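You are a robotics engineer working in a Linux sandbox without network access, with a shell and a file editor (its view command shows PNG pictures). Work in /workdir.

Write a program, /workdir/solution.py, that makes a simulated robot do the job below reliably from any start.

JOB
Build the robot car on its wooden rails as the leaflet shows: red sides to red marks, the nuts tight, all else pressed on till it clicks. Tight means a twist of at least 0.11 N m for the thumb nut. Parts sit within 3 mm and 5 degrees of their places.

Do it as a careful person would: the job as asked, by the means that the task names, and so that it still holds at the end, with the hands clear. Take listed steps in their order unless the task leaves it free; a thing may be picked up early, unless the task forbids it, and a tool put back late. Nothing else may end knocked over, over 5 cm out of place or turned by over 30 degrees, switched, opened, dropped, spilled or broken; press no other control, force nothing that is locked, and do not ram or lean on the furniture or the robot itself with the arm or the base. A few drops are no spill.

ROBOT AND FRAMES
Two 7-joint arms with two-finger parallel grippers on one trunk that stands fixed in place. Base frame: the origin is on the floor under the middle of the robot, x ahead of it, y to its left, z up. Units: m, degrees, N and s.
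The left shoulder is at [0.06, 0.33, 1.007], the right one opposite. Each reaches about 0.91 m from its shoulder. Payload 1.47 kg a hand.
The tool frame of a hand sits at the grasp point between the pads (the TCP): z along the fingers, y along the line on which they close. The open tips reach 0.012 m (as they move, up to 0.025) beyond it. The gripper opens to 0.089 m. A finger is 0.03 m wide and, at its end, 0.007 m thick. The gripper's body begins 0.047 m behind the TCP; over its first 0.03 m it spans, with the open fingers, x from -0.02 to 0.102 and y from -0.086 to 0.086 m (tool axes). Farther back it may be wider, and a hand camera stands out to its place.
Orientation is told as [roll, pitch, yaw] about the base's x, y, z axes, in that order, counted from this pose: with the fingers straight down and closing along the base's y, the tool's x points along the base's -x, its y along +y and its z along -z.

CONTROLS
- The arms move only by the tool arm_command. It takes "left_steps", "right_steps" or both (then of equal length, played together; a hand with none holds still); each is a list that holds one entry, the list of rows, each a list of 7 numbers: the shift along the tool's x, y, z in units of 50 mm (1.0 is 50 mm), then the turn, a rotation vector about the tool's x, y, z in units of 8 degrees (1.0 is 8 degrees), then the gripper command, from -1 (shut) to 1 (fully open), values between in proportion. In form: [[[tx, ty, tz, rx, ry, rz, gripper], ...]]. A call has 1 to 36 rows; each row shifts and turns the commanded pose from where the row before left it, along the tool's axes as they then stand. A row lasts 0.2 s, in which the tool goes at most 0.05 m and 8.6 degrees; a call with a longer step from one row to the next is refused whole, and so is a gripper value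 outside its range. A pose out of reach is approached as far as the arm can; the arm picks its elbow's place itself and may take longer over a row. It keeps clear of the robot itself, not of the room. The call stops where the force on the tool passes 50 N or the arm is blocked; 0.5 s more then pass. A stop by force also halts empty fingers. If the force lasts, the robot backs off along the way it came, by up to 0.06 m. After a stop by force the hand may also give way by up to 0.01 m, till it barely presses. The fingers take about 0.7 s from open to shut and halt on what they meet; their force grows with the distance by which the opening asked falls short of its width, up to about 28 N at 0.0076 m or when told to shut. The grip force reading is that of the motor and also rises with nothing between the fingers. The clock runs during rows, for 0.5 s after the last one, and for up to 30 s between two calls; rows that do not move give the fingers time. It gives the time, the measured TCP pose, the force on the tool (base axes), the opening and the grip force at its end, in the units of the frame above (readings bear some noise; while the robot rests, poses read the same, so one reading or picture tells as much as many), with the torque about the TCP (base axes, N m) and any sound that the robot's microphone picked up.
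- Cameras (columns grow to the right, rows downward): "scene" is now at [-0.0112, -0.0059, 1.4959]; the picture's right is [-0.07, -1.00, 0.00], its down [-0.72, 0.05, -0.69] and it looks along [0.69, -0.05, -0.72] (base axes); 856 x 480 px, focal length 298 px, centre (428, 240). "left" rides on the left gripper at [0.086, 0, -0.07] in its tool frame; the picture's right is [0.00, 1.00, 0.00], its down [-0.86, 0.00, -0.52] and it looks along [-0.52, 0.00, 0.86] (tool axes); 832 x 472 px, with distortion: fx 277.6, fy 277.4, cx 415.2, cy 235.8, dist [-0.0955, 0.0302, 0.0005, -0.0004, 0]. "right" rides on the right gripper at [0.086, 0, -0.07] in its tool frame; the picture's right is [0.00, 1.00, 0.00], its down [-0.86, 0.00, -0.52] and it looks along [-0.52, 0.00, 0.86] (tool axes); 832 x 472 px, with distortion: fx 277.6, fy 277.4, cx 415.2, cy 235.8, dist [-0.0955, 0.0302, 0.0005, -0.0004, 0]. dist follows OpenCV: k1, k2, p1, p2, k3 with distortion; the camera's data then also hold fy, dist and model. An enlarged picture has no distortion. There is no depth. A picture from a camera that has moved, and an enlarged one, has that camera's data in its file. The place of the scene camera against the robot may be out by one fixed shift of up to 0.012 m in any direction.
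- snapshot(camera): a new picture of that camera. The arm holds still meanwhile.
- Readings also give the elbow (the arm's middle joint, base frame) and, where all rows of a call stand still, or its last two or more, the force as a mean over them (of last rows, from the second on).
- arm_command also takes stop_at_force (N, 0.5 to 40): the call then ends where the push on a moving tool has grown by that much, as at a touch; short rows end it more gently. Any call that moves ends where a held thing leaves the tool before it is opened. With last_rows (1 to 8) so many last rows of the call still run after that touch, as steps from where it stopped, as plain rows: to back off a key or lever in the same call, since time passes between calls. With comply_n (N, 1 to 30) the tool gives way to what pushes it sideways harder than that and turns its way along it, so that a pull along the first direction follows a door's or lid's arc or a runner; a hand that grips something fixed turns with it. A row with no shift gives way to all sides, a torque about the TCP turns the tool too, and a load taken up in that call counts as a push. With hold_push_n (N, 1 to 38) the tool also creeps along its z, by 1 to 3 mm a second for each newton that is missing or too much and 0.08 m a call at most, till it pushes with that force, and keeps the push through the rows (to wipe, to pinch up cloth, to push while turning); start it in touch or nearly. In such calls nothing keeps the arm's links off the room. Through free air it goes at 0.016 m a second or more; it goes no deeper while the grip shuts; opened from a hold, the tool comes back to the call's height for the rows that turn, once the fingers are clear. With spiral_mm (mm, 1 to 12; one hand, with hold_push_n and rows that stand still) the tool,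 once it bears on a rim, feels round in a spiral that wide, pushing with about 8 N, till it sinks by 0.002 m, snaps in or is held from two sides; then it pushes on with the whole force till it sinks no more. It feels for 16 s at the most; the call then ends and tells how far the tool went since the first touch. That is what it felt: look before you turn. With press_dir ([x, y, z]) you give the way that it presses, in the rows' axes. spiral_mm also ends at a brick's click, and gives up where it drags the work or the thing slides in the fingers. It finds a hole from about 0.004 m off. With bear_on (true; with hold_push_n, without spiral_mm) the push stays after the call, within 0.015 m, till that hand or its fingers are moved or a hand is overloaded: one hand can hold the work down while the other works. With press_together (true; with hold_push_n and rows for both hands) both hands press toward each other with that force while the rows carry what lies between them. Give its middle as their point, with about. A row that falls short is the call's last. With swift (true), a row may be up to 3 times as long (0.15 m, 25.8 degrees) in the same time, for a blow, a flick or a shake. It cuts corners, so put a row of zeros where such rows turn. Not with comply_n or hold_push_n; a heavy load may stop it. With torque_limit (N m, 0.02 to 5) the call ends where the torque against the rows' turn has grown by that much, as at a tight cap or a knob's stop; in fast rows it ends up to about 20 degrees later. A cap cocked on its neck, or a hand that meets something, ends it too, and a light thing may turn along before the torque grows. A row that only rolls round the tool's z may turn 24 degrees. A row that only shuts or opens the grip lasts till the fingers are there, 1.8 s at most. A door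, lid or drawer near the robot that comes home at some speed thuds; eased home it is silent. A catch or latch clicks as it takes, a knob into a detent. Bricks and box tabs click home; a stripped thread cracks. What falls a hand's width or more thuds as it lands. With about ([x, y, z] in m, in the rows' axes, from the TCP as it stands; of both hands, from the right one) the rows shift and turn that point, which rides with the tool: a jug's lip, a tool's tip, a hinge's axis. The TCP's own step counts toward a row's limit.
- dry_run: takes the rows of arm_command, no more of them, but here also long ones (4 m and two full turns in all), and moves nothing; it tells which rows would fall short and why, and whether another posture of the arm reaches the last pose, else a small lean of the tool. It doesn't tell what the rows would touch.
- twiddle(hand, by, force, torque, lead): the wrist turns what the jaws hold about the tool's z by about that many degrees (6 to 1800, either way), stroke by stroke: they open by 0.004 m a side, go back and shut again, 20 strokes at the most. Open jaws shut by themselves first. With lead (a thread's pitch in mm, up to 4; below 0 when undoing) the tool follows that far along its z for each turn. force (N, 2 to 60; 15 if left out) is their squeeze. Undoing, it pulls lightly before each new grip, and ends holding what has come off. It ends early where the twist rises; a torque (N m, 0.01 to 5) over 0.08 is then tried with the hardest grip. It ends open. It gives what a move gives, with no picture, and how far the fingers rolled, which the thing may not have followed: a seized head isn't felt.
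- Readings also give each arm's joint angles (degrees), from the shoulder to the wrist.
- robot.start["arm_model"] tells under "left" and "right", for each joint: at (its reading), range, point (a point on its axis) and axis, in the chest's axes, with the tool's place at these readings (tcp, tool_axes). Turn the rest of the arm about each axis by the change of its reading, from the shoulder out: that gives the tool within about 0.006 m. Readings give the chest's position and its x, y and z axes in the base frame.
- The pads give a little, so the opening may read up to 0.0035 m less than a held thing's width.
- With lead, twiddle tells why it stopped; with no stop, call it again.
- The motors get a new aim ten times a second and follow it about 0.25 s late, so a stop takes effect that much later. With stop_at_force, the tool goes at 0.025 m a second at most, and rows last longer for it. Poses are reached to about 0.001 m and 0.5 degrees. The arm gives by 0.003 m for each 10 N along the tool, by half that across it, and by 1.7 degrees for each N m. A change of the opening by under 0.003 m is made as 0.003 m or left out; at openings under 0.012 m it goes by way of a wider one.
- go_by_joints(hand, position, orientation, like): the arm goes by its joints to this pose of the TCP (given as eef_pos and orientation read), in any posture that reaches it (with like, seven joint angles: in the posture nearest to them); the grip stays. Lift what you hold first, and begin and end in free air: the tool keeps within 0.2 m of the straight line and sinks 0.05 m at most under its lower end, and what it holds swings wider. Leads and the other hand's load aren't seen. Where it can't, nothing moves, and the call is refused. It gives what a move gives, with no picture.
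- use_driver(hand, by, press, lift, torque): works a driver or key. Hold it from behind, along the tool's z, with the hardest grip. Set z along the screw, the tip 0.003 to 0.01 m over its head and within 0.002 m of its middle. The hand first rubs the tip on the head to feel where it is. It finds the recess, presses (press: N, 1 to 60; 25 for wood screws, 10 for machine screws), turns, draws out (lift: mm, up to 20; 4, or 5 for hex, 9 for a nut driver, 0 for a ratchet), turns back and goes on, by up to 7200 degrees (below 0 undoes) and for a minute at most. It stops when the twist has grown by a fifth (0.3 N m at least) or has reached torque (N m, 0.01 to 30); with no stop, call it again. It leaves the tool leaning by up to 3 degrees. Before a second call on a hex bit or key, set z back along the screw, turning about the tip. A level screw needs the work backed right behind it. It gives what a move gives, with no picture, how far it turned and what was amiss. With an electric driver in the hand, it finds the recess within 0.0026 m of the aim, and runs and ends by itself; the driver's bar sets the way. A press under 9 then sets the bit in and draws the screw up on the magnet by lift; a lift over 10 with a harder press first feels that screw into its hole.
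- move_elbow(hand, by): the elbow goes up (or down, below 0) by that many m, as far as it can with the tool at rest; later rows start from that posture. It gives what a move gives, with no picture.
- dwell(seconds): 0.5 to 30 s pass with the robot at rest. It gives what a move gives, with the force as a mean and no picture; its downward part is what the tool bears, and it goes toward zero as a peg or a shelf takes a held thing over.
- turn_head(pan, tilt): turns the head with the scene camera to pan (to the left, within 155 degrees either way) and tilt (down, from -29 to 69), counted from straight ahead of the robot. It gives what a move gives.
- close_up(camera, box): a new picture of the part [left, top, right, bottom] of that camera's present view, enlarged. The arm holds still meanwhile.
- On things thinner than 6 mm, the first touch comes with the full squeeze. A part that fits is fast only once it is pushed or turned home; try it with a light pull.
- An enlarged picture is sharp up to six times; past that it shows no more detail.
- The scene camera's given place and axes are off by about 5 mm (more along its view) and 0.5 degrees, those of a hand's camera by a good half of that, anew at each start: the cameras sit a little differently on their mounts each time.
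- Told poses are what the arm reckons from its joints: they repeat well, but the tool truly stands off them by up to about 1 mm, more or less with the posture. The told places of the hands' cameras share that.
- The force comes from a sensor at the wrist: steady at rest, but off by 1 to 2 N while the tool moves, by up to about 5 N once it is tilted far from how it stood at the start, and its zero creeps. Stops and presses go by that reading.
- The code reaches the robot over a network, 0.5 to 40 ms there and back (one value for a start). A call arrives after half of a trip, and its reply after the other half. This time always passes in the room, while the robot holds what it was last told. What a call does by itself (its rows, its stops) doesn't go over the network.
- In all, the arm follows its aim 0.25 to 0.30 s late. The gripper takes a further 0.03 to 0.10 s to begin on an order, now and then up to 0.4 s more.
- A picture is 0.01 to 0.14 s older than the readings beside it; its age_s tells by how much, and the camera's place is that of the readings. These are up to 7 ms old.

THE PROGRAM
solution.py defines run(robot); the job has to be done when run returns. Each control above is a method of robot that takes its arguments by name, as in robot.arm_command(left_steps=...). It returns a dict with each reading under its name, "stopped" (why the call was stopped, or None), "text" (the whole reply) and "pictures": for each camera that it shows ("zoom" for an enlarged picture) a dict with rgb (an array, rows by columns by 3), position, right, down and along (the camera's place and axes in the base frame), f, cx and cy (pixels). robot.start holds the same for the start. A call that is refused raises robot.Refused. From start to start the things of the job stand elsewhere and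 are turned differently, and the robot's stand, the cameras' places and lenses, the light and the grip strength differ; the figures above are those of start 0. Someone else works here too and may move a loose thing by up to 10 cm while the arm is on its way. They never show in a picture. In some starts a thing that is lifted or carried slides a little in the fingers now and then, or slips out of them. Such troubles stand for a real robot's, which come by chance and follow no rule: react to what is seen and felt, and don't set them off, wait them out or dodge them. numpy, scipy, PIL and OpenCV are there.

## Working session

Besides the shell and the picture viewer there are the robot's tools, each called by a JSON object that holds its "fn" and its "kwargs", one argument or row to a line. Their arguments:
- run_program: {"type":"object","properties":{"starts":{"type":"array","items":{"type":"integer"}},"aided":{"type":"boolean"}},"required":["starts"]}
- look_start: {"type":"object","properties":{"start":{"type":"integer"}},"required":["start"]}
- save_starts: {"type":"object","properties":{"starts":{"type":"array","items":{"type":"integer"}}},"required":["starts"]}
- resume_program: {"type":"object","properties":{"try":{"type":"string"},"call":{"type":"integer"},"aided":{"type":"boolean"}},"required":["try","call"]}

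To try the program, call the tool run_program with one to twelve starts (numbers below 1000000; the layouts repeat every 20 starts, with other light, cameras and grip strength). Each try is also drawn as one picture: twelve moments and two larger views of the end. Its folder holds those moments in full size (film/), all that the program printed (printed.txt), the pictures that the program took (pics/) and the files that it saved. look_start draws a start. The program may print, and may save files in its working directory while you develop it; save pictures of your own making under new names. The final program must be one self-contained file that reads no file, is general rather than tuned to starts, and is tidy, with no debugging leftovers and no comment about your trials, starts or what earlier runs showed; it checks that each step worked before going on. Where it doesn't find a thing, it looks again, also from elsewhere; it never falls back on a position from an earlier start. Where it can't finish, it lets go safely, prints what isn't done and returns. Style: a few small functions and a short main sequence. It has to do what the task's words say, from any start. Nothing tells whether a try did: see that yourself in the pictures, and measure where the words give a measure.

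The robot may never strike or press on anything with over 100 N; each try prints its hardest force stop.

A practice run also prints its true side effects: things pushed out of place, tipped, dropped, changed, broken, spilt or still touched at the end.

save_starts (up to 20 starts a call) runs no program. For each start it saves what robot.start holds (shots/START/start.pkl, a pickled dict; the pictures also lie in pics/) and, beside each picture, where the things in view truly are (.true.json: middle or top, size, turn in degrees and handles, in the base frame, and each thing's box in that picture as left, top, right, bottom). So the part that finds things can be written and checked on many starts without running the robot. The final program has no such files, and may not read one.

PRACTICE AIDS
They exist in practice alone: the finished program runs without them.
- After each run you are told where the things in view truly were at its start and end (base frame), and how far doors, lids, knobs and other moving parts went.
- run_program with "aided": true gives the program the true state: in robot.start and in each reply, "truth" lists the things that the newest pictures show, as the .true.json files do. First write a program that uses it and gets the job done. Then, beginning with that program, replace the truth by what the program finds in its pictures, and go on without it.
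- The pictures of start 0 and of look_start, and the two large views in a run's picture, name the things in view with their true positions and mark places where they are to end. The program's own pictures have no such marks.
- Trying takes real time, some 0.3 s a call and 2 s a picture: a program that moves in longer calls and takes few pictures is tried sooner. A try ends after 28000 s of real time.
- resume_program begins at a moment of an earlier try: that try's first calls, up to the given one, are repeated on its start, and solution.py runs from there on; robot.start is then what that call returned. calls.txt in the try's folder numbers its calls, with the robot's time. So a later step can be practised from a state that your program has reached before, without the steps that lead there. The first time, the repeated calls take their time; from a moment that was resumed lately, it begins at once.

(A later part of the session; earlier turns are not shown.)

```bash
cd /workdir; cat src/geom.py src/kit.py src/see.py
```

```text
import itertools

import cv2
import numpy as np
from scipy.spatial import ConvexHull
from scipy.spatial.transform import Rotation

# ---------------------------------------------------------------- poses (mm, degrees)


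def shift(x=0.0, y=0.0, z=0.0):
    pose = np.eye(4)
    pose[:3, 3] = x, y, z
    return pose


def turn(x=0.0, y=0.0, z=0.0):
    """The pose turned by this rotation vector."""
    pose = np.eye(4)
    pose[:3, :3] = Rotation.from_rotvec([x, y, z], degrees=True).as_matrix()
    return pose


def inv(pose):
    return np.linalg.inv(pose)


def place(pose, points):
    return np.asarray(points, float) @ pose[:3, :3].T + pose[:3, 3]


def twist(pose):
    """A pose as six numbers: its shift and its rotation vector."""
    return np.r_[pose[:3, 3], Rotation.from_matrix(pose[:3, :3]).as_rotvec(degrees=True)]


def untwist(six):
    return shift(*six[:3]) @ turn(*six[3:])


def heading(pose):
    return np.degrees(np.arctan2(pose[1, 0], pose[0, 0]))


def unit(vectors):
    return vectors / (np.linalg.norm(vectors, axis=-1, keepdims=True) + 1e-12)


# ---------------------------------------------------------------- shapes


class Solid:
    """A convex piece of a thing: the hull of some points, grown by a fillet."""

    def __init__(self, points, colour, fillet=0.0):
        self.points, self.colour, self.fillet = np.array(points, float), colour, fillet
        self.planes = np.unique(ConvexHull(self.points).equations.round(5), axis=0)
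        self.planes[:, 3] -= fillet

    def depth(self, eye, rays):
        """How far each ray from the eye goes till it meets the solid."""
        slope = rays @ self.planes[:, :3].T + 1e-12
        far = -(self.planes[:, :3] @ eye + self.planes[:, 3]) / slope
        enter = np.where(slope < 0, far, 0).max(axis=1)
        leave = np.where(slope > 0, far, np.inf).min(axis=1)
        return np.where(enter < leave, enter, np.inf)

    def outline(self, eye, step):
        """Points along the outline as seen from the eye, and their outward normals."""
        look = unit(self.points.mean(axis=0) - eye)
        across = unit(np.cross(look, [0.83, 0.41, 0.37]))
        rays = self.points - eye
        flat = rays @ np.c_[across, np.cross(look, across)] / (rays @ look)[:, None]
        ring = cv2.convexHull(np.float32(flat * 1000), returnPoints=False)[:, 0]
        start, side = self.points[ring], self.points[np.roll(ring, -1)] - self.points[ring]
        normal = np.cross(side, unit(start - eye))
        length = np.linalg.norm(normal, axis=1)
        ends = np.cumsum(length)
        at = np.arange(step / 2, ends[-1], step)
        k = np.searchsorted(ends, at)
        part = 1 - (ends[k] - at) / length[k]
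        self.dev = ring[k], np.roll(ring, -1)[k], part  # dev
        return start[k] + side[k] * part[:, None] + unit(normal[k]) * self.fillet, unit(normal[k])


def box(colour, x, y, z, fillet=0.0):
    """A box over these spans; one number stands for a span about the middle."""
    spans = [(-s / 2, s / 2) if np.isscalar(s) else sorted(s) for s in (x, y, z)]
    corners = itertools.product(*[(low + fillet, high - fillet) for low, high in spans])
    return Solid(list(corners), colour, fillet)


def rod(colour, axis, centre, *rings):
    """A turned piece along an axis (0, 1, 2) through centre; each ring is (place, diameter)."""
    angle = np.linspace(0, 2 * np.pi, 24 if rings[0][1] < 25 else 48, endpoint=False)
    circle = np.c_[np.cos(angle), np.sin(angle)] / 2
    return Solid(np.vstack([np.insert(centre + circle * width, axis, at, axis=1)
                            for at, width in rings]), colour)


def disc(colour, centre, height, width):
    return rod(colour, 2, centre, (height, width), (height + 0.05, width))


# ---------------------------------------------------------------- the kit
# Every thing is drawn as it sits on the car: x from the headlights to the motors, z up.

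SIDES = (1, -1)
STUDS = [(81, 38), (81, -38), (-47, 45), (-47, -45)]
RAILS = 33  # from the mat to the chassis' top

CHASSIS = [box('orange', 182, 110, (-0.2, 0)),
           box('black', (-29.8, -4.2), 62.7, (0, 11)), box('red', (-29.5, -4.4), (-37.6, -31.4), (0, 0.2)),
           box('black', (-41.4, -37.4), 22.2, (0, 8.5)), box('red', (-66.6, -62.6), 22.2, (0, 8.5)),
           box('black', (-91, -77.5), 36, (0, 9))]
for _s in SIDES:
    CHASSIS += [box('black', (68.5, 71.5), (26 * _s, 44 * _s), (0, 8), 0.8),
                box('black', (55.1, 67.1), (22.1 * _s, 25.1 * _s), (0, 8), 0.8),
                box('black', (1.6, 4.6), (28 * _s, 42 * _s), (0, 8), 0.8),
                box('black', (30.6, 47.6), (17.1 * _s, 25.1 * _s), (0, 9)),
                box('black', (30.6, 47.6), (44.9 * _s, 52.9 * _s), (0, 9))]
for _stud in STUDS:
    CHASSIS += [rod('steel', 2, _stud, (0, 4), (39, 4)), rod('white', 2, _stud, (39, 4), (49, 4), (50, 2))]


class Kind:
    """A sort of part: its shape, how it rests on the mat, and how it is held and set in."""

    def __init__(self, name, solids, width, tip, depth, rest=0, lean=25, spin=False, stand=()):
        self.name, self.solids = name, solids
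        self.width = width  # between the pads
        self.tip = tip      # x and z of the middle of the finger tips
        self.depth = depth  # from its first touch with the car to its seat
        self.rest = rest    # of its origin above the mat
        self.lean = lean    # of the hand, which does not reach that far pointing straight down
        self.spin = spin    # it looks the same all round
        self.stand = list(stand)


def motor(name, side):
    axis = (0, 11.2)
    return Kind(name, [box('yellow', 37, 19, (0, 22.4), 2),
                       rod('yellow', 0, axis, (-18.5, 19), (-25.4, 19)),
                       rod('steel', 0, axis, (-25.4, 19), (-39.3, 19)),
                       rod('black', 0, axis, (-39.3, 17.6), (-44.5, 17.6)),
                       rod('white', 1, (7.5, 11.2), (9.5 * side, 5.4), (19 * side, 5.4), (20 * side, 3.9))],
                width=19, tip=(-3, 16.7), depth=9)


LEFT_MOTOR, RIGHT_MOTOR = motor('left motor', 1), motor('right motor', -1)
STRAP = Kind('strap', [box('white', 12, 30.9, (21.6, 25), 0.9)]
             + [box('white', 12, (12.4 * s, 15.4 * s), (0, 21.6)) for s in SIDES],
             width=31, tip=(8, 18.5), depth=8)
PACK = Kind('power pack', [box('green', 18.9, (-19.9, 27.9), (0, 28), 1.5),
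                           box('red', 18.9, (-27.9, -20), (0, 28), 1.5)],
            width=56, tip=(6, 19), depth=9)
DRIVER = Kind('motor driver', [box('green', 28, 42, (9.1, 9.3)), box('red', (-14, -11.45), 42, (9.3, 9.35)),
                               box('black', (-5.1, 8.9), 22, (9.3, 24.4))]
              + [box('blue', 11, (14.1 * s, 20.5 * s), (9.3, 18.5), 0.5) for s in SIDES],
              width=42, tip=(4, 11.5), depth=5.2)
LIGHTS = Kind('headlight bar', [box('black', 9.9, 76, (7, 23), 1.9)]
              + [rod('white', 0, (y, 15), (-5, 9.6), (-8.3, 9.6)) for y in (-28, -14, 14, 28)],
              width=76, tip=(7, 16), depth=7, rest=2, stand=[box('black', 18.1, 44.1, (-2, 7))])
SPACER = Kind('spacer', [rod('steel', 2, (0, 0), (0, 12), (35.7, 12)),
                         rod('white', 2, (0, 0), (35.7, 11.8), (36, 11.2)), disc('black', (0, 0), 36, 4.6)],
              width=12, tip=(8, 31), depth=50, lean=30, spin=True)
DECK = Kind('upper deck', [box('blue', 148, 108, (2.5, 3)), box('black', (-39.8, 11.8), 30.6, (3, 15)),
                           box('black', (41.5, 54.5), 13, (3, 14))]
            + [disc('black', (x - 17, y), 3, 4.45) for x, y in STUDS],
            width=30.6, tip=(4, 10.3), depth=14, rest=12)
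NUT = Kind('thumb nut', [rod('yellow', 2, (0, 0), (0, 18), (11.8, 18)), disc('black', (0, 0), 11.8, 4.65)],
           width=18.5, tip=(8, 9.5), depth=11, lean=35, spin=True)
RECEIVER = Kind('receiver', [box('grey', 44.9, 24, (0, 21), 2.1), box('white', 34, 16, (21, 21.05))],
                width=24, tip=(6, 18), depth=10)
ANTENNA = Kind('antenna', [rod('black', 2, (0, 0), (0, 11), (15.5, 11), (19, 8.5)),
                           rod('black', 2, (0, 0), (19, 8.5), (64, 7)),
                           rod('red', 2, (0, 0), (63.8, 7.3), (68.2, 7.3)),
                           rod('black', 2, (0, 0), (68.2, 7), (71.5, 7), (74.8, 4.1))],
               width=8, tip=(7, 27), depth=8, rest=11, spin=True, stand=[box('grey', 24, 24, (-11, 0))])
# The wheel's hub points along its y.
WHEEL = Kind('wheel', [rod('black', 1, (0, 0), (-13, 50.2), (-11.1, 57.8), (-6.8, 62.1), (6.8, 62.1),
                           (11.1, 57.8), (13, 50.2)), rod('yellow', 1, (0, 0), (13.6, 11.9), (25, 11.9))]
             + [rod('yellow', 1, (0, 0), (13 * s, 48), (13.6 * s, 48)) for s in SIDES],
             width=62, tip=(0, -10), depth=9, rest=31)


def tip_reach(gap):
    """How far the finger tips stand beyond the TCP; the linkage swings them on an arc."""
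    return np.sqrt(55 ** 2 - (gap / 2 - 9) ** 2) - 29.94


def fingers(gap):
    """Pads, finger plates and knuckles in the tool frame."""
    tip = tip_reach(gap)

    def slab(inner, outer, half, end, bevel):
        profile = (half, tip - 39), (half, end - bevel), (half - bevel, end)
        return [Solid([(e * x, s * (gap / 2 + y), z) for e in SIDES for y in (inner, outer)
                       for x, z in profile], 'finger') for s in SIDES]

    return (slab(0, 2, 14.7, tip - 1.35, 1.85) + slab(2, 7, 15.8, tip, 2.35)
            + slab(7, 14, 7.8, tip - 11.55, 0.01))


def linkage(gap):
    """Roughly what the links behind the fingers hide."""
    tip = tip_reach(gap)
    return [box('finger', 36, (s * (gap / 2 - 1), s * (gap / 2 + 40)), (tip - 80, tip - 33)) for s in SIDES]


# ---------------------------------------------------------------- seeing
# A thing in the scene is a pair: its solids and its pose.


class View:
    """An undistorted picture with its camera's pose."""

    def __init__(self, picture, correction=np.eye(4)):
        self.rgb, self.f = picture['rgb'], picture['f']
        self.centre = np.array([picture['cx'], picture['cy']]) - 0.5
        self.size = np.array(self.rgb.shape[1::-1])
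        self.told = shift(*1000 * np.asarray(picture['position']))
        axes = np.c_[picture['right'], picture['down'], picture['along']]
        self.told[:3, :3] = Rotation.from_matrix(axes).as_matrix()
        self.pose = self.told @ correction
        self.smooth = cv2.GaussianBlur(np.float32(self.rgb), (0, 0), 1.1)
        self.edge_maps = None

    def pixels(self, points):
        seen = place(inv(self.pose), points)
        return seen[..., :2] / np.maximum(seen[..., 2:], 1) * self.f + self.centre

    def shows(self, points, margin=3):
        at = self.pixels(points)
        return ((at > margin) & (at < self.size - 1 - margin)).all(axis=-1)

    def edge_distance(self, pixels, angles):
        """Pixels to the nearest edge whose normal lies at about that angle."""
        if self.edge_maps is None:
            slopes = np.array([cv2.Sobel(self.smooth, cv2.CV_32F, *d) for d in ((1, 0), (0, 1))])
            strongest = (slopes ** 2).sum(axis=0).argmax(axis=-1)
            dx, dy = np.take_along_axis(slopes, strongest[None, ..., None], -1)[..., 0]
            edges = cv2.Canny(np.int16(dx), np.int16(dy), 20, 36, L2gradient=True) > 0
            self.edge_maps = np.array([
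                cv2.distanceTransform(np.uint8(~edges | (abs(np.cos(np.arctan2(dy, dx) - a)) < 0.91)),
                                      cv2.DIST_L2, 3) for a in np.arange(8) * np.pi / 8])
        u, v = np.moveaxis(np.clip(pixels.round(), 0, self.size - 1).astype(int), -1, 0)
        return self.edge_maps[np.round(angles / np.pi * 8).astype(int) % 8, v, u]


def first_hit(things, eye, rays, skip=None):
    """The depth and the colour of what each ray meets first."""
    depth, colour = np.full(len(rays), np.inf), np.full(len(rays), 'mat', object)
    for solids, pose in things:
        own_eye, own_rays = place(inv(pose), eye), rays @ pose[:3, :3]
        for solid in solids:
            if solid is not skip:
                met = solid.depth(own_eye, own_rays)
                colour[met < depth] = solid.colour
                depth = np.minimum(met, depth)
    return depth, colour


def visible_edges(view, solids, pose, others):
    """Points where the thing's outlines should show, and their normals."""
    eye = view.pose[:3, 3]
    step = max(0.8, 6 * np.linalg.norm(eye - pose[:3, 3]) / view.f)
    lines = [solid.outline(place(inv(pose), eye), step) for solid in solids]
    owner = np.concatenate([np.full(len(line[0]), k) for k, line in enumerate(lines)])
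    points = place(pose, np.vstack([line[0] for line in lines]))
    normals = np.vstack([line[1] for line in lines]) @ pose[:3, :3].T
    colour = np.array([solid.colour for solid in solids], object)[owner]
    keep = view.shows(points, 8) & (colour != 'steel')
    points, normals, owner, colour = points[keep], normals[keep], owner[keep], colour[keep]
    free = np.linalg.norm(points - eye, axis=1) - 0.6 - np.array([s.fillet for s in solids])[owner] / 2
    keep = np.ones(len(points), bool)
    for aside in (-0.5, 0.5):
        rays = unit(points + aside * normals - eye)
        depth, behind = first_hit(others, eye, rays)
        for k, solid in enumerate(solids):
            met = np.where(owner == k, np.inf, first_hit([([solid], pose)], eye, rays)[0])
            behind[met < depth] = solid.colour
            depth = np.minimum(met, depth)
        keep &= depth > free
    keep &= behind != colour
    return points[keep], normals[keep]


def edge_offsets(view, points, normals, reach):
    """How far along its normal the picture has an edge near each point (nan: none)."""
    sight = points - view.pose[:3, 3]
    pixel = np.linalg.norm(sight, axis=1).mean() / view.f
    count = int(2 * reach / pixel) + 3
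    steps = np.arange(-count, count + 1) * pixel
    across = points[:, None] + normals[:, None] * steps[:, None]
    along = 2 * pixel * unit(np.cross(normals, sight))[:, None]
    colours = sum(cv2.remap(view.smooth, np.float32(view.pixels(across + k * along)), None,
                            cv2.INTER_LINEAR, borderMode=cv2.BORDER_REPLICATE) for k in (-1, 0, 1)) / 3
    slope = np.linalg.norm(colours[:, 2:] - colours[:, :-2], axis=2) / 2
    before, middle, after = slope[:, :-2], slope[:, 1:-1], slope[:, 2:]
    peaks = np.where((middle > before) & (middle >= after) & (middle > 3), middle, 0)
    pick = np.arange(len(points)), (np.sqrt(peaks) * np.exp(-(steps[2:-2] / reach) ** 2 / 2)).argmax(axis=1)
    fine = (before - after)[pick] / (2 * (before + after - 2 * middle)[pick] - 1e-6)
    return np.where(peaks[pick] > 0, steps[2:-2][pick[1]] + pixel * fine, np.nan)


def search(view, points, normals, axes, slack):
    """The twist about these axes, of about the size of slack, that lays the points on edges best."""
    pick = np.linspace(0, len(points) - 1, min(len(points), 200)).astype(int)
    points, normals = points[pick], normals[pick]
    flat = view.pixels(points + normals) - view.pixels(points)
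    angles, scale = np.arctan2(flat[:, 1], flat[:, 0]), np.linalg.norm(flat, axis=1)
    own, dice = place(inv(axes), points), np.random.default_rng(0)
    tries = dice.uniform(-2, 2, (2500, 6)) * slack * dice.uniform(0.1, 1, (2500, 1)) ** 0.5
    for spread in (0.3, 0.15, 0.07, 0):
        turns = Rotation.from_rotvec(tries[:, 3:], degrees=True).as_matrix()
        moved = place(axes, own @ turns.transpose(0, 2, 1) + tries[:, None, :3])
        miss = np.minimum(view.edge_distance(view.pixels(moved), angles) / scale, 1.5).mean(axis=1)
        best = tries[np.argsort(miss + 0.005 * ((tries / slack) ** 2).sum(axis=1))[:20]]
        tries = np.vstack([best, np.repeat(best, 40, axis=0) + dice.normal(0, spread, (800, 6)) * slack])
    return best[0]


def fit(view, solids, pose, slack, others=(), axes=None):
    """Fit a thing's outlines to the picture. Gives its pose and the share of outline that was found.

    slack tells how far off the given pose may be (mm, degrees) along and about the axes.
    """
    axes = pose if axes is None else axes
    slack, start, found = np.array(slack, float), inv(axes) @ pose, 0.0
    points, normals = visible_edges(view, solids, pose, others)
    if len(points) < 12:
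        return pose, found
    six = search(view, points, normals, axes, slack)
    for reach in (0.9, 0.6, 0.4, 0.3, 0.3):
        pose = axes @ untwist(six) @ start
        points, normals = visible_edges(view, solids, pose, others)
        if len(points) < 12:
            return pose, 0.0
        offsets = edge_offsets(view, points, normals, reach)
        found, seen = np.mean(abs(offsets) < 0.35), np.isfinite(offsets)
        arms, ways = place(inv(axes), points[seen]) - six[:3], normals[seen] @ axes[:3, :3]
        slopes = np.c_[ways, np.radians(np.cross(arms, ways))]
        weighted = slopes.T / (1 + (offsets[seen] / reach / 0.4) ** 2) / 0.25 ** 2
        six = six + np.linalg.solve(weighted @ slopes + np.diag(slack ** -2),
                                    weighted @ offsets[seen] - six / slack ** 2)
    DEV.fitted(view, points, offsets)  # dev
    return axes @ untwist(six) @ start, found
```

```bash
cd /workdir; cat src/hand.py src/job.py src/dev.py
```

```text
# ---------------------------------------------------------------- the hands

MOUNT = shift(86, 0, -70) @ turn(-24.4, -24.41, 87.55)  # a hand's camera in its tool frame, as told
DOWN = np.diag([1.0, -1.0, -1.0, 1.0])  # fingers down, the camera on the side away from the robot
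OPEN = 89


class Trouble(Exception):
    """A step that did not work."""


def leaning(lean, yaw=0.0):
    return turn(z=yaw) @ turn(y=-lean) @ DOWN


class Hand:
    """One arm with its gripper and camera."""

    def __init__(self, robot, name, readings):
        self.robot, self.name, self.readings = robot, name, readings
        self.side = 1 if name == 'left' else -1
        self.opening = OPEN
        self.bias = np.zeros(3)  # of the TCP's reading against the steadier place of the camera
        self.correction = np.eye(4)  # from the told camera to the true one

    def read(self, what):
        return np.array(self.readings[f'{self.name}_{what}'])

    @property
    def pose(self):
        pose = shift(*1000 * self.read('eef_pos') + self.bias)
        pose[:3, :3] = (Rotation.from_euler('xyz', self.read('orientation'), degrees=True).as_matrix()
                        @ np.diag([-1, 1, -1]))
        return pose

    @property
    def gap(self):
        return 1000 * float(self.read('finger_gap'))

    def play(self, steps, **options):
        """Run steps (a twist and an opening each) in as few calls as they fit in."""
        rows = [[*map(float, six[:3] / 50), *map(float, six[3:] / 8), float(2 * opening / OPEN - 1)]
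                for six, opening in steps]
        for first in range(0, len(rows), 36):
            reply = self.robot.arm_command(**{self.name + '_steps': [rows[first:first + 36]]}, **options)
            self.readings.update(reply)
            DEV.reply(self, reply, options)  # dev
            if reply['stopped']:
                break
        return reply

    def steps(self, start, end, stride=45.0, swing=7.5):
        """Even steps along the straight way between two poses."""
        way = twist(inv(start) @ end)
        count = max(1, int(np.ceil(max(np.linalg.norm(way[:3]) / stride, np.linalg.norm(way[3:]) / swing))))
        poses = [untwist(way * k / count) for k in range(count + 1)]
        return [(twist(inv(a) @ b), self.opening) for a, b in zip(poses, poses[1:])]

    def still(self, count):
        return [(np.zeros(6), self.opening)] * count

    def move(self, *poses, stride=45.0, settle=0, **options):
        way = [self.pose, *poses]
        steps = [step for a, b in zip(way, way[1:]) for step in self.steps(a, b, stride)]
        return self.play(steps + self.still(settle), **options)

    def grip(self, opening):
        self.opening = min(opening, OPEN)
        self.play(self.still(2))

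    def look(self, centre, radius):
        """An enlarged picture that shows this much about a point."""
        x, y, depth = place(inv(self.pose @ MOUNT @ self.correction), centre)
        lens = self.robot.start['pictures'][self.name]
        spread = (x * x + y * y) / depth ** 2
        scale = lens['f'] * (1 + lens['dist'][0] * spread + lens['dist'][1] * spread ** 2) / depth
        size = np.array(lens['rgb'].shape[1::-1])
        half = np.clip(radius * lens['f'] / depth / size[1], 1 / 12, 1 / 2) * size
        middle = np.clip([lens['cx'] + x * scale, lens['cy'] + y * scale], half, size - half)
        reply = self.robot.close_up(camera=self.name, box=[int(v) for v in (*middle - half, *middle + half)])
        view = View(reply['pictures']['zoom'], self.correction)
        self.bias = (view.told @ inv(MOUNT))[:3, 3] - 1000 * self.read('eef_pos')
        view.tool = view.told @ inv(MOUNT)
        view.hand = (fingers(self.gap), view.tool)
        DEV.view(self, view)  # dev
        return view

    def turn_round(self):
        """Roll the wrist, the way its last joint allows, till the camera is on the far side."""
        roll = self.robot.start['arm_model'][self.name]
        sense = np.sign(np.dot(roll['axis'][6], roll['tool_axes'][2]))
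        angle = twist(inv(self.pose) @ DOWN)[5]
        angle = min((angle - 360, angle, angle + 360), key=lambda a: abs(self.read('joint angles')[6] + sense * a))
        self.play([(np.r_[0, 0, 0, 0, 0, angle / 12], self.opening)] * 12)

    def calibrate(self):
        """Find where the camera truly sits, from its picture of the fingers."""
        self.grip(60)
        for slack in ([4, 4, 4, 0.15, 0.15, 0.15], [0.5, 0.5, 0.5, 0.15, 0.15, 0.15]):
            view = self.look(place(self.pose, [0, 0, 8]), 27)
            solids = fingers(self.gap)
            seen, found = fit(view, solids, view.tool, slack, [(linkage(self.gap), view.tool)])
            self.correction = inv(MOUNT) @ inv(seen) @ view.pose
            DEV.log('calibrate', self.name, twist(self.correction), found)  # dev
            self.grip(24)


# ---------------------------------------------------------------- the job


def lifted(pose, height):
    return shift(z=height) @ pose


def at_height(pose, height):
    return lifted(pose, height - pose[2, 3])


def grasp_of(kind):
    """The tool's pose in the frame of the part that it holds."""
    return shift(kind.tip[0], 0, kind.tip[1]) @ leaning(kind.lean) @ shift(z=-tip_reach(kind.width))


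class Job:
    def __init__(self, robot):
        readings = dict(robot.start)
        self.left, self.right = Hand(robot, 'left', readings), Hand(robot, 'right', readings)
        self.car = shift(716.5, -55, 784)
        self.built = []  # solids and poses in the car's frame

    @property
    def mat(self):
        return self.car[2, 3] - RAILS

    def car_things(self):
        return [(solids, self.car @ pose) for solids, pose in self.built]

    def travel(self, hand, pose, **options):
        """Go to a pose by way of a height that clears everything."""
        height = max(self.mat + 160, pose[2, 3])
        way = [at_height(hand.pose, max(height, hand.pose[2, 3])), at_height(pose, height), pose]
        return hand.move(*way, **options)

    def park(self, hand):
        self.travel(hand, shift(520, -55 + 280 * hand.side, self.mat + 200) @ leaning(25))

    def get_ready(self):
        for hand in (self.right, self.left):
            hand.move(shift(470, -100 + 260 * hand.side, 1050) @ turn(z=180) @ DOWN)
        for hand in (self.right, self.left):
            hand.turn_round()
            hand.move(shift(690, -55 + 170 * hand.side, 930) @ leaning(25), settle=2)
            hand.calibrate()
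            self.park(hand)

    def pick(self, hand, kind, pose):
        hand.opening = min(kind.width + 24, OPEN)
        self.travel(hand, lifted(pose @ grasp_of(kind), 45), settle=2)
        size = np.ptp(np.vstack([s.points for s in kind.solids]), axis=0)
        view = hand.look(place(pose, [0, 0, size[2] / 2]), max(size) / 2 + 12)
        others = [view.hand, (linkage(hand.gap), view.tool)]
        seen, found = fit(view, kind.solids + kind.stand, pose, [3, 3, 0.7, 0.1, 0.1, 0.01 if kind.spin else 3], others)
        DEV.log('pick', kind.name, view.n, twist(seen), found)  # dev
        pose = shift(*seen[:3, 3]) @ turn(z=heading(seen))
        hold = pose @ grasp_of(kind)
        hand.opening = min(kind.width + 12, OPEN)
        hand.move(lifted(hold, 15), hold, stride=12, settle=1)
        held = inv(hand.pose) @ pose
        hand.grip(max(0, kind.width - 12))
        DEV.log('  gripped', hand.gap, hand.read('wrist_force'), twist(inv(hold) @ hand.pose))  # dev
        hand.move(lifted(hand.pose, 15), stride=8)
        return held

    def sight(self, hand, kind, held, seat, slack=1.0):
        """Look at the held part and at the car in one picture; gives the part's pose in the hand."""
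        size = np.ptp(np.vstack([s.points for s in kind.solids]), axis=0)
        part = place(hand.pose @ held, [0, 0, size[2] / 2])
        view = hand.look(part, max(36, size[0] / 2 + 10))
        own = [view.hand, (linkage(hand.gap), view.tool)]
        pads = view.tool @ shift(z=tip_reach(kind.width) - 5)
        pose, found = fit(view, kind.solids, view.tool @ held, np.array([1.5, 0.3, 1.5, 0.4, 3, 0.6]) * slack,
                          own + [(CHASSIS, self.car)] + self.car_things(), pads)
        car, found2 = fit(view, CHASSIS, self.car, [1, 1, 0.7, 0.1, 0.1, 0.3],
                          own + [(kind.solids, pose)] + self.car_things(), self.car @ seat)
        DEV.log('  sight', view.n, 'slid', twist(inv(held) @ inv(view.tool) @ pose), found, 'car', twist(car), found2, 'off', twist(inv(car @ seat) @ pose))  # dev
        self.car = car
        return inv(view.tool) @ pose

    def line_up(self, hand, kind, held, seat):
        self.travel(hand, lifted(self.car @ seat @ inv(held), kind.depth + 12), settle=2)
        held = self.sight(hand, kind, held, seat)
        hand.move(lifted(self.car @ seat @ inv(held), kind.depth + 3), stride=5, settle=2)
        return self.sight(hand, kind, held, seat)

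    def press(self, hand, force, rows=8, **options):
        way = hand.pose[:3, :3].T @ [0, 0, -1]
        return hand.play(hand.still(rows), hold_push_n=force, press_dir=[float(v) for v in way], **options)

    def set_in(self, hand, kind, pose, seat, forces=(12, 22, 32)):
        held = self.pick(hand, kind, pose)
        held = self.line_up(hand, kind, held, seat)
        goal = self.car @ seat @ inv(held)
        hand.move(lifted(goal, kind.depth + 1), lifted(goal, -1), stride=3, stop_at_force=5)
        DEV.log('  short', hand.pose[:3, 3] - goal[:3, 3])  # dev
        for force in forces:
            reply = self.press(hand, force)
            DEV.log('  short', hand.pose[:3, 3] - goal[:3, 3])  # dev
            if 'click' in reply['text']:
                break
        hand.grip(kind.width + 8)
        hand.move(lifted(hand.pose, 40), stride=15, settle=2)
        view = hand.look(place(self.car @ seat, [0, 0, 10]), 45)
        own = [view.hand, (linkage(hand.gap), view.tool)]
        self.car, f1 = fit(view, CHASSIS, self.car, [1, 1, 0.7, 0.1, 0.1, 0.3], own + [(kind.solids, self.car @ seat)] + self.car_things(), self.car @ seat)
        pose, f2 = fit(view, kind.solids, self.car @ seat, [1, 1, 2, 1, 1, 1], own + [(CHASSIS, self.car)] + self.car_things())
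        DEV.log('  check', view.n, twist(inv(self.car @ seat) @ pose), f1, f2, twist(self.car))  # dev
        self.built.append((kind.solids, seat))


def run(robot):
    job = Job(robot)
    job.get_ready()
    L, R = job.left, job.right
    job.set_in(L, LEFT_MOTOR, shift(619, 80, 751), shift(49.6, 35, 0))
    job.park(L)
    job.set_in(R, RIGHT_MOTOR, shift(619, -190, 751), shift(49.6, -35, 0))
    job.set_in(R, STRAP, shift(587, -260, 751), shift(39.1, -35, 1))
    job.park(R)
    job.set_in(L, STRAP, shift(587, 150, 751), shift(39.1, 35, 1))
    job.park(L)
    job.set_in(R, PACK, shift(652, -270, 751), shift(-17, 0, 2))
    job.park(R)
    job.set_in(L, DRIVER, shift(652, 160, 751), shift(-52, 0, 3.3))
    job.park(L)
    job.set_in(R, LIGHTS, shift(587, -355, 753), shift(-84.2, 0, 2))
    job.park(R)
import time, pickle
from PIL import Image
np.set_printoptions(precision=2, suppress=True, linewidth=200)
class DEV:
    n = 0; last = None; clock = 0; quiet = False; t0 = time.time(); lines = []
    @staticmethod
    def log(*a):
        with open('log.txt', 'a') as f: print(f'[{DEV.clock:.0f}]', *[np.round(x, 2) if isinstance(x, float) else x for x in a], file=f)
    @staticmethod
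    def reply(hand, r, options):
        DEV.clock = r['clock']
        extra = {k: v for k, v in r.items() if not k.startswith(('left_', 'right_', 'chest', 'head', 'text', 'pict', 'clock', 'stopped', 'truth', 'arm_model')) and 'joints allow' not in k and 'so far' not in k}
        if (options or extra or r['stopped']) and not DEV.quiet:
            DEV.log('   ', hand.name[0], {k: v for k, v in options.items() if k not in ('press_dir', 'about')}, hand.pose[:3, 3], 'F', hand.read('wrist_force'), 'T', hand.read('wrist_torque'), 'gap', hand.gap, (r['stopped'] or '')[:150], extra)
    @staticmethod
    def view(hand, view):
        DEV.n += 1; view.n = DEV.n; view.marks = view.rgb.copy()
        pickle.dump(dict(jpg=cv2.imencode('.png', view.rgb)[1], f=view.f, centre=view.centre, told=view.told, pose=view.pose, gap=getattr(hand, 'gap', 0), hand=getattr(hand, 'name', 'scene')), open(f'v{view.n:03d}.pkl', 'wb'))
    @staticmethod
    def fitted(view, points, offsets):
        if not hasattr(view, 'marks'): return
        for (u, v), o in zip(view.pixels(points), offsets):
            cv2.circle(view.marks, (int(round(u)), int(round(v))), 1, (255, 0, 255) if abs(o) < .35 else (0, 255, 0), -1)
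        if hasattr(view, 'n'): Image.fromarray(view.marks).save(f'v{view.n:03d}.jpg', quality=88)
```

```bash
cd /workdir/runs/007_start0; cut -c1-330 log.txt; cat printed.txt | tail -20
```

```text
[9] calibrate right [-1.29 -2.97 -5.66 -0.02 -0.04  0.1 ] 0.99
[11] calibrate right [-1.22 -2.96 -5.17 -0.04 -0.07  0.13] 1.0
[21] calibrate left [1.26 0.26 2.35 0.   0.11 0.12] 0.99
[23] calibrate left [1.15 0.28 2.76 0.   0.16 0.16] 0.99
[29] pick left motor 5 [618.5   80.   750.41   0.01  -0.    -0.08] 1.0
[32]   gripped 18.8 [ 0.1  0.7 -0.7] [-0.   -0.12  0.13 -0.01  0.    0.01]
[36]   sight 6 slid [ 0.37  0.27 -0.45  0.13 -0.11 -0.15] 0.97 car [715.9  -54.88 783.3    0.07   0.03  -0.05] 0.84 off [ 0.53  0.32 20.14  0.14 -0.14 -0.09]
[38]   sight 7 slid [ 0.01  0.03 -0.    0.01 -0.19 -0.03] 0.99 car [715.67 -54.84 783.3    0.11   0.06  -0.09] 0.8 off [ 0.52  0.23 12.85  0.11 -0.36 -0.1 ]
[40]     l {'stop_at_force': 5} [751.75 -20.33 823.31] F [0.7 0.7 0.9] T [-0.07 -0.1  -0.07] gap 18.8  {}
[40]   short [ 0.09 -0.35  0.17]
[42]     l {'hold_push_n': 12} [751.95 -20.73 821.71] F [-4.6  3.6 11.3] T [ 0.14 -0.09 -0.04] gap 18.8  {}
[42]   short [ 0.29 -0.75 -1.43]
[44]     l {'hold_push_n': 22} [752.25 -20.93 821.31] F [-10.4   6.2  21.4] T [ 0.23  0.16 -0.09] gap 18.8  {}
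[44]   short [ 0.59 -0.95 -1.83]
[46]     l {'hold_push_n': 32} [752.75 -21.23 820.11] F [-14.3   9.6  30.5] T [ 0.19  0.2  -0.13] gap 19.2  {}
[46]   short [ 1.09 -1.25 -3.03]
[50]   check 8 [ 0.26 -0.25  0.1   0.36 -0.17  0.19] 0.9 1.0 [716.4  -55.44 783.36   0.15   0.06  -0.26]
[57] pick right motor 9 [ 618.86 -190.9   749.75    0.      0.01   -0.03] 0.99
[60]   gripped 18.8 [ 0.3 -0.5  0.8] [-0.27  0.38 -0.26 -0.29  0.   -0.03]
[64]   sight 10 slid [-0.   -0.45 -0.2  -0.01 -0.19 -0.13] 1.0 car [716.55 -56.25 782.09   0.08   0.07  -0.21] 0.93 off [-0.83  1.57 22.18 -0.04 -0.28  0.13]
[66]   sight 11 slid [ 0.02 -0.05 -0.05 -0.01 -0.26  0.1 ] 0.97 car [716.59 -56.41 782.01   0.07   0.08  -0.2 ] 0.97 off [-0.03  0.25 12.2   0.48 -0.11  0.17]
[68]     r {'stop_at_force': 5} [753.39 -91.31 829.48] F [ 0.2 -0.7  2.1] T [0.1  0.08 0.04] gap 18.8 stopped in row 5 (right hand): the force on the tool changed by as much as was asked; the commanded pose now lies on the row's line, as far along as t {}
[68]   short [0.81 0.16 7.67]
[70]     r {'hold_push_n': 12} [754.19 -91.01 828.48] F [-2.4 -0.7 10.7] T [-0.03 -0.13  0.  ] gap 18.8  {}
[70]   short [1.61 0.46 6.67]
[72]     r {'hold_push_n': 22} [755.39 -91.11 823.88] F [-6.2 -2.5 20.5] T [-0.08 -0.24  0.  ] gap 19.2  {}
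[72]   short [2.81 0.36 2.07]
[75]     r {'hold_push_n': 32} [756.69 -90.81 821.88] F [-11.3  -5.2  31.8] T [-0.09  0.    0.06] gap 19.2  {}
[75]   short [4.11 0.66 0.07]
[79]   check 12 [ 2.36 -0.47 -2.55  0.93  0.49  0.25] 0.87 0.79 [716.86 -56.61 782.09   0.06   0.05  -0.12]
[82] pick strap 13 [ 586.6  -260.76  749.69   -0.01    0.02   -0.06] 1.0
[86]   gripped 30.8 [ 0.3 -0.2  0.6] [ 0.54  0.08 -0.46  0.16  0.    0.31]
[90]   sight 14 slid [-0.14  0.02  0.08  0.    0.41 -0.01] 0.99 car [716.64 -56.21 782.02   0.09   0.04  -0.16] 0.92 off [-0.47 -0.12 18.96 -0.08  0.4   0.08]
[92]   sight 15 slid [ 0.01  0.01  0.04  0.04  0.02 -0.03] 0.97 car [716.68 -56.66 782.     0.1    0.01  -0.18] 0.83 off [ 0.08 -0.17 11.7  -0.07  0.42  0.06]
[94]     r {'stop_at_force': 5} [753.75 -91.88 828.31] F [ 0.1 -1.1  1.9] T [0.07 0.06 0.04] gap 30.8 stopped in row 5 (right hand): the force on the tool changed by as much as was asked; the commanded pose now lies on the row's line, as far along as t {}
[94]   short [0.39 0.06 4.01]
[97]     r {'hold_push_n': 12} [753.85 -91.88 826.81] F [-4.8 -3.1 11.3] T [-0.14  0.04  0.  ] gap 30.8  {}
[97]   short [0.49 0.06 2.51]
[99]     r {'hold_push_n': 22} [754.45 -90.98 823.81] F [-10.   -3.5  22.1] T [-0.08  0.38  0.09] gap 30.8  {'heard': 'snap'}
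[99]   short [ 1.09  0.96 -0.49]
[101]     r {'hold_push_n': 32} [754.85 -90.98 823.11] F [-16.4  -5.5  31.5] T [-0.18  0.39  0.03] gap 30.8  {}
[101]   short [ 1.49  0.96 -1.19]
[105]   check 16 [ 0.02  0.04  0.01  0.11 -0.34 -0.19] 0.93 0.97 [717.17 -55.55 781.76   0.08   0.02   0.12]
[111] pick strap 17 [586.74 149.92 750.52   0.02   0.02   0.05] 1.0
[114]   gripped 30.8 [-0.4  0.4 -0.4] [ 0.21  0.29 -0.16  0.32  0.1  -0.05]
[118]   sight 18 slid [ 0.14 -0.08 -0.11 -0.1   0.49  0.  ] 1.0 car [716.81 -54.73 783.29   0.08   0.01   0.07] 0.82 off [ 0.27 -0.   18.1  -0.18  0.49  0.01]
[120]   sight 19 slid [ 0.06  0.01  0.25  0.06  0.13 -0.02] 1.0 car [716.87 -54.68 783.3    0.09  -0.     0.12] 0.88 off [ 0.3  -0.17 11.53 -0.12  0.63 -0.05]
[122]     l {'stop_at_force': 5} [752.79 -20.52 826.54] F [-0.4  1.1  3.2] T [-0.08 -0.02 -0.07] gap 30.8  {}
[122]   short [-0.25 -0.6   1.36]
[124]     l {'hold_push_n': 12} [753.29 -21.02 825.44] F [-6.1  3.5 11.9] T [-0.02  0.16 -0.17] gap 30.8  {}
[124]   short [ 0.25 -1.1   0.26]
[127]     l {'hold_push_n': 22} [753.39 -20.82 825.34] F [-11.8   7.1  22.5] T [ 0.08  0.21 -0.12] gap 30.8  {'heard': 'snap'}
[127]   short [ 0.35 -0.9   0.16]
[129]     l {'hold_push_n': 32} [754.89 -20.72 822.34] F [-15.9   9.7  31. ] T [ 0.17  0.17 -0.11] gap 30.8  {}
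[129]   short [ 1.85 -0.8  -2.84]
[133]   check 20 [ 0.32 -0.04  0.51  0.66 -0.29  0.04] 0.88 0.98 [717.04 -55.28 783.17   0.12  -0.01   0.1 ]
[139] pick power pack 21 [ 652.23 -270.11  749.      0.01    0.1     0.24] 1.0
[142]   gripped 56.0 [0.1 0.1 1.4] [ 0.14  0.4  -0.41 -0.19  0.   -0.24]
[146]   sight 22 slid [-0.28 -0.68 -0.42 -0.03  0.33 -0.04] 1.0 car [717.65 -56.03 782.07   0.09   0.03   0.02] 0.93 off [-0.16 -1.51 22.49  0.14  0.24  0.12]
[149]   sight 23 slid [-0.04  0.   -0.1   0.09  0.03 -0.01] 0.99 car [717.67 -56.13 782.06   0.08   0.07   0.02] 0.95 off [-0.65  0.32 11.5   0.26  0.24  0.11]
[151]     r {'stop_at_force': 5} [697.72 -55.56 831.07] F [ 0.2 -0.5 -0.2] T [0.09 0.06 0.04] gap 56.0 stopped in row 5 (right hand): the force on the tool changed by as much as was asked; the commanded pose now lies on the row's line, as far along as t {}
[151]   short [0.03 0.52 7.71]
[153]     r {'hold_push_n': 12} [697.72 -55.56 827.67] F [-6.2 -2.6 10.4] T [0.01 0.24 0.03] gap 56.0  {}
[153]   short [0.03 0.52 4.31]
[155]     r {'hold_push_n': 22} [698.42 -55.36 820.47] F [-11.3  -4.6  19.7] T [-0.08  0.29  0.05] gap 56.0  {'heard': 'snap'}
[155]   short [ 0.73  0.72 -2.89]
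[157]     r {'hold_push_n': 32} [699.82 -55.46 817.37] F [-15.7  -6.7  31.3] T [-0.15  0.3  -0.05] gap 56.0  {}
[157]   short [ 2.13  0.62 -5.99]
[161]   check 24 [ 0.02  0.01 -0.6  -0.11  0.41 -0.32] 0.94 1.0 [717.97 -55.84 781.93   0.07   0.1   -0.05]
[167] pick motor driver 25 [652.09 160.26 750.95   0.01   0.02   0.03] 0.95
[171]   gripped 42.0 [ 0.   0.9 -0.6] [-0.13 -0.11  0.12 -0.18 -0.1  -0.25]
[173]     l {} [647.29 124.76 909.09] F [ 0.2  0.  -1.1] T [ 0.01 -0.06 -0.04] gap 30.0 stopped in row 4 (left hand): the held thing left the tool; the commanded pose is now the measured one {}
[173]   sight 26 slid [ 0.34  0.12  3.39  0.02  1.25 -0.04] 0.11 car [717.97 -55.84 781.93   0.07   0.1   -0.05] 0.0 off [-12.67 181.03  94.1    0.17   1.04  -0.29]
[184]   sight 27 slid [-1.64 -0.53  3.47 -0.05  1.34 -0.09] 0.17 car [719.35 -55.75 781.99   0.07   0.11   0.1 ] 0.15 off [ 1.54  9.48 16.24  0.65  0.56  0.59]
[186]     l {'stop_at_force': 5} [663.15 -46.1  823.62] F [-0.3  2.8 -2.2] T [-0.02 -0.07 -0.03] gap 30.8 stopped in row 4 (left hand): the force on the tool changed by as much as was asked; the commanded pose now lies on the row's line, as far along as th {}
[186]   short [ 1.8   9.3  12.51]
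[189]     l {'hold_push_n': 12} [664.35 -46.8  811.32] F [-4.9  8.3 10.3] T [-0.51  0.06 -0.23] gap 31.9  {}
[189]   short [3.   8.6  0.21]
[192]     l {'hold_push_n': 22} [664.85 -46.   810.32] F [-11.5  11.5  24.2] T [-0.03  0.34 -0.01] gap 29.3  {}
[192]   short [ 3.5   9.4  -0.79]
[195]     l {'hold_push_n': 32} [665.35 -45.6  812.22] F [-7.1  7.   7.3] T [-0.04  0.03  0.11] gap 27.2 stopped in row 8 (left hand): the force on the tool passed its limit at 50 N (the readings are from after the stop); the commanded pose is now the mea {}
[195]   short [4.   9.8  1.11]
[199]   check 28 [ 1.17 -0.73  1.46  0.69  0.32  0.68] 0.33 0.2 [719.16 -55.38 782.45   0.12   0.24   0.48]
[205] pick headlight bar 29 [ 592.34 -360.92  753.93   -0.     -0.06    0.3 ] 0.46
[209]   gripped 67.6 [-11.6  -7.2  24.2] [ 1.5   9.39 -8.88 -2.44  0.49  0.73]
[213]   sight 30 slid [ 0.47  0.09 -0.29  0.02  0.47 -1.  ] 0.23 car [717.85 -56.84 782.74   0.11   0.24   0.43] 0.11 off [ 1.45  2.71 20.16  0.38  0.59 -0.93]
[216]   sight 31 slid [-2.58  0.05  0.72 -0.01  2.65 -0.79] 0.24 car [717.7  -58.42 782.8    0.11   0.24   0.42] 0.13 off [-2.11  1.31 11.03 -0.11  2.55 -0.75]
[218]     r {'stop_at_force': 5} [634.24 -60.8  817.65] F [ 0.3 -0.3  0.9] T [0.05 0.1  0.03] gap 63.6  {}
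[218]   short [ 0.31  0.34 -1.41]
[220]     r {'hold_push_n': 12} [635.84 -63.7  812.55] F [-1.7 -3.4 11. ] T [-0.38  0.2  -0.04] gap 65.2  {}
[220]   short [ 1.91 -2.56 -6.51]
[222]     r {'hold_push_n': 22} [639.34 -71.8  807.35] F [ -4.8 -12.6  23. ] T [-0.49  0.38  0.08] gap 67.3  {}
[222]   short [  5.41 -10.66 -11.71]
[225]     r {'hold_push_n': 32} [639.94 -71.4  806.15] F [ -5.9 -13.4  28.9] T [-0.12  0.36 -0.06] gap 70.9  {}
[225]   short [  6.01 -10.26 -12.91]
[229]   check 32 [ 1.76 -0.21 -1.79  0.1   0.31  0.32] 0.2 0.09 [718.23 -60.77 783.19   0.11   0.24   0.36]
```

View /workdir/runs/007_start0/film.png

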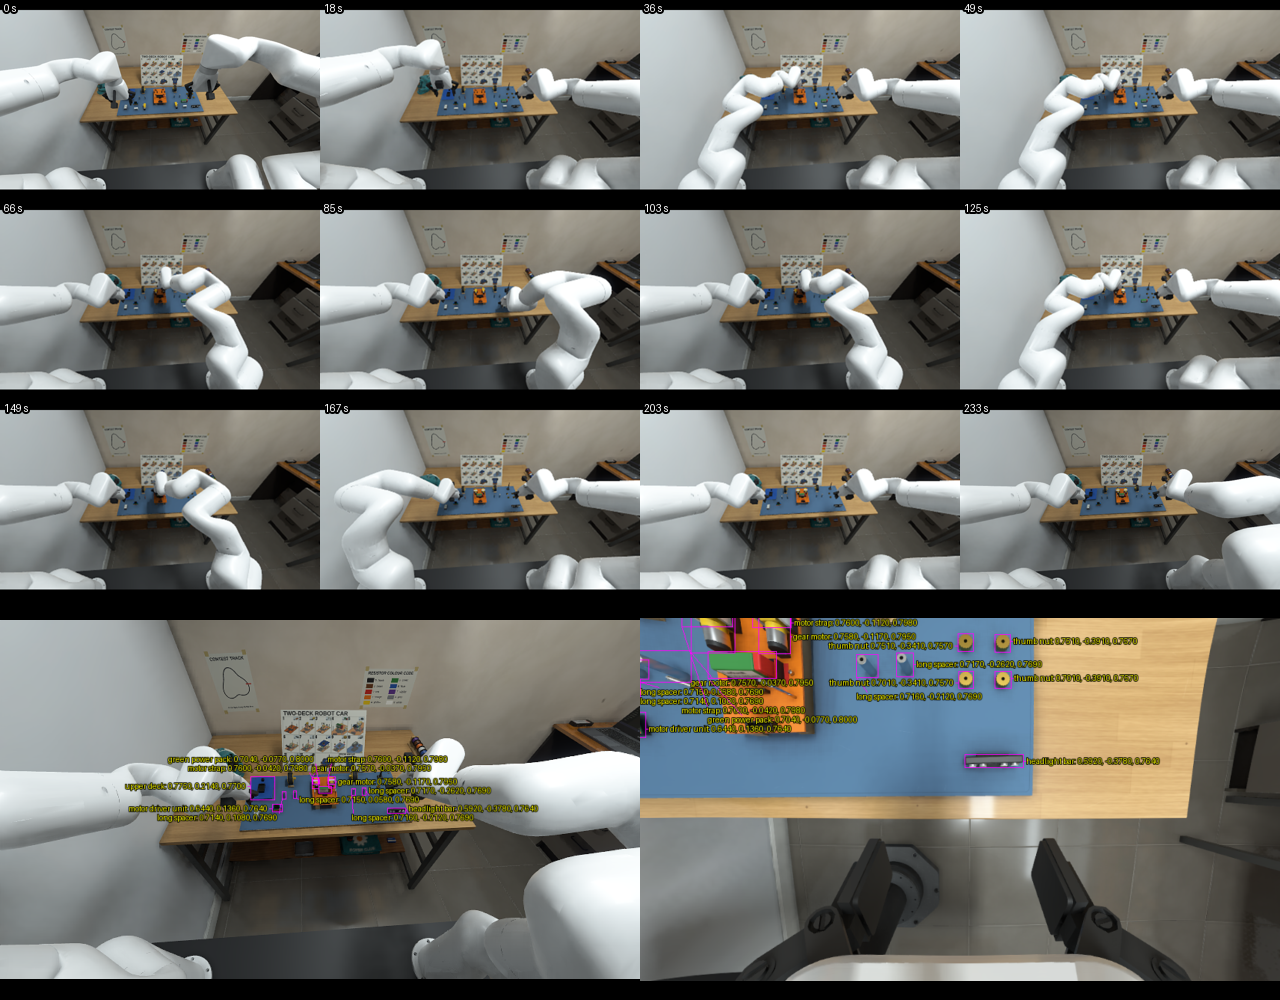

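```bash
cd /workdir/runs/007_start0; cat ../../dev/mont.py; python3 ../../dev/mont.py /tmp/m.png 2 0.9 0 v024.jpg v025.jpg v026.jpg v027.jpg v028.jpg v029.jpg; sed -n 90,125p calls.txt | cut -c1-220
```

```text
import sys
from PIL import Image
# usage: mont.py out cols scale rot files...
out,cols,sc,rot=sys.argv[1],int(sys.argv[2]),float(sys.argv[3]),int(sys.argv[4])
ims=[Image.open(f).convert('RGB').rotate(rot,expand=True) for f in sys.argv[5:]]
w,h=int(max(i.width for i in ims)*sc),int(max(i.height for i in ims)*sc)
W=Image.new('RGB',(w*cols,h*((len(ims)+cols-1)//cols)))
for k,i in enumerate(ims): W.paste(i.resize((int(i.width*sc),int(i.height*sc)),Image.LANCZOS),((k%cols)*w,(k//cols)*h))
W.save(out)
90 143.2 s arm_command
91 146.2 s arm_command
92 146.3 s close_up
93 148.6 s arm_command
94 148.6 s close_up
95 150.7 s arm_command
96 152.9 s arm_command
97 155.1 s arm_command
98 157.3 s arm_command
99 159.4 s arm_command
100 161.0 s arm_command
101 161.1 s close_up
102 164.8 s arm_command
103 167.4 s arm_command
104 167.4 s close_up
105 169.7 s arm_command
106 170.8 s arm_command
107 171.8 s arm_command
108 173.3 s arm_command
109 173.4 s close_up
110 181.6 s arm_command
111 183.6 s arm_command
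112 183.7 s close_up
113 185.6 s arm_command
114 188.6 s arm_command
115 192.1 s arm_command
116 194.7 s arm_command
117 197.3 s arm_command
118 198.9 s arm_command
119 198.9 s close_up
120 202.6 s arm_command
121 205.1 s arm_command
122 205.2 s close_up
123 207.3 s arm_command
124 208.9 s arm_command
125 209.9 s arm_command
```

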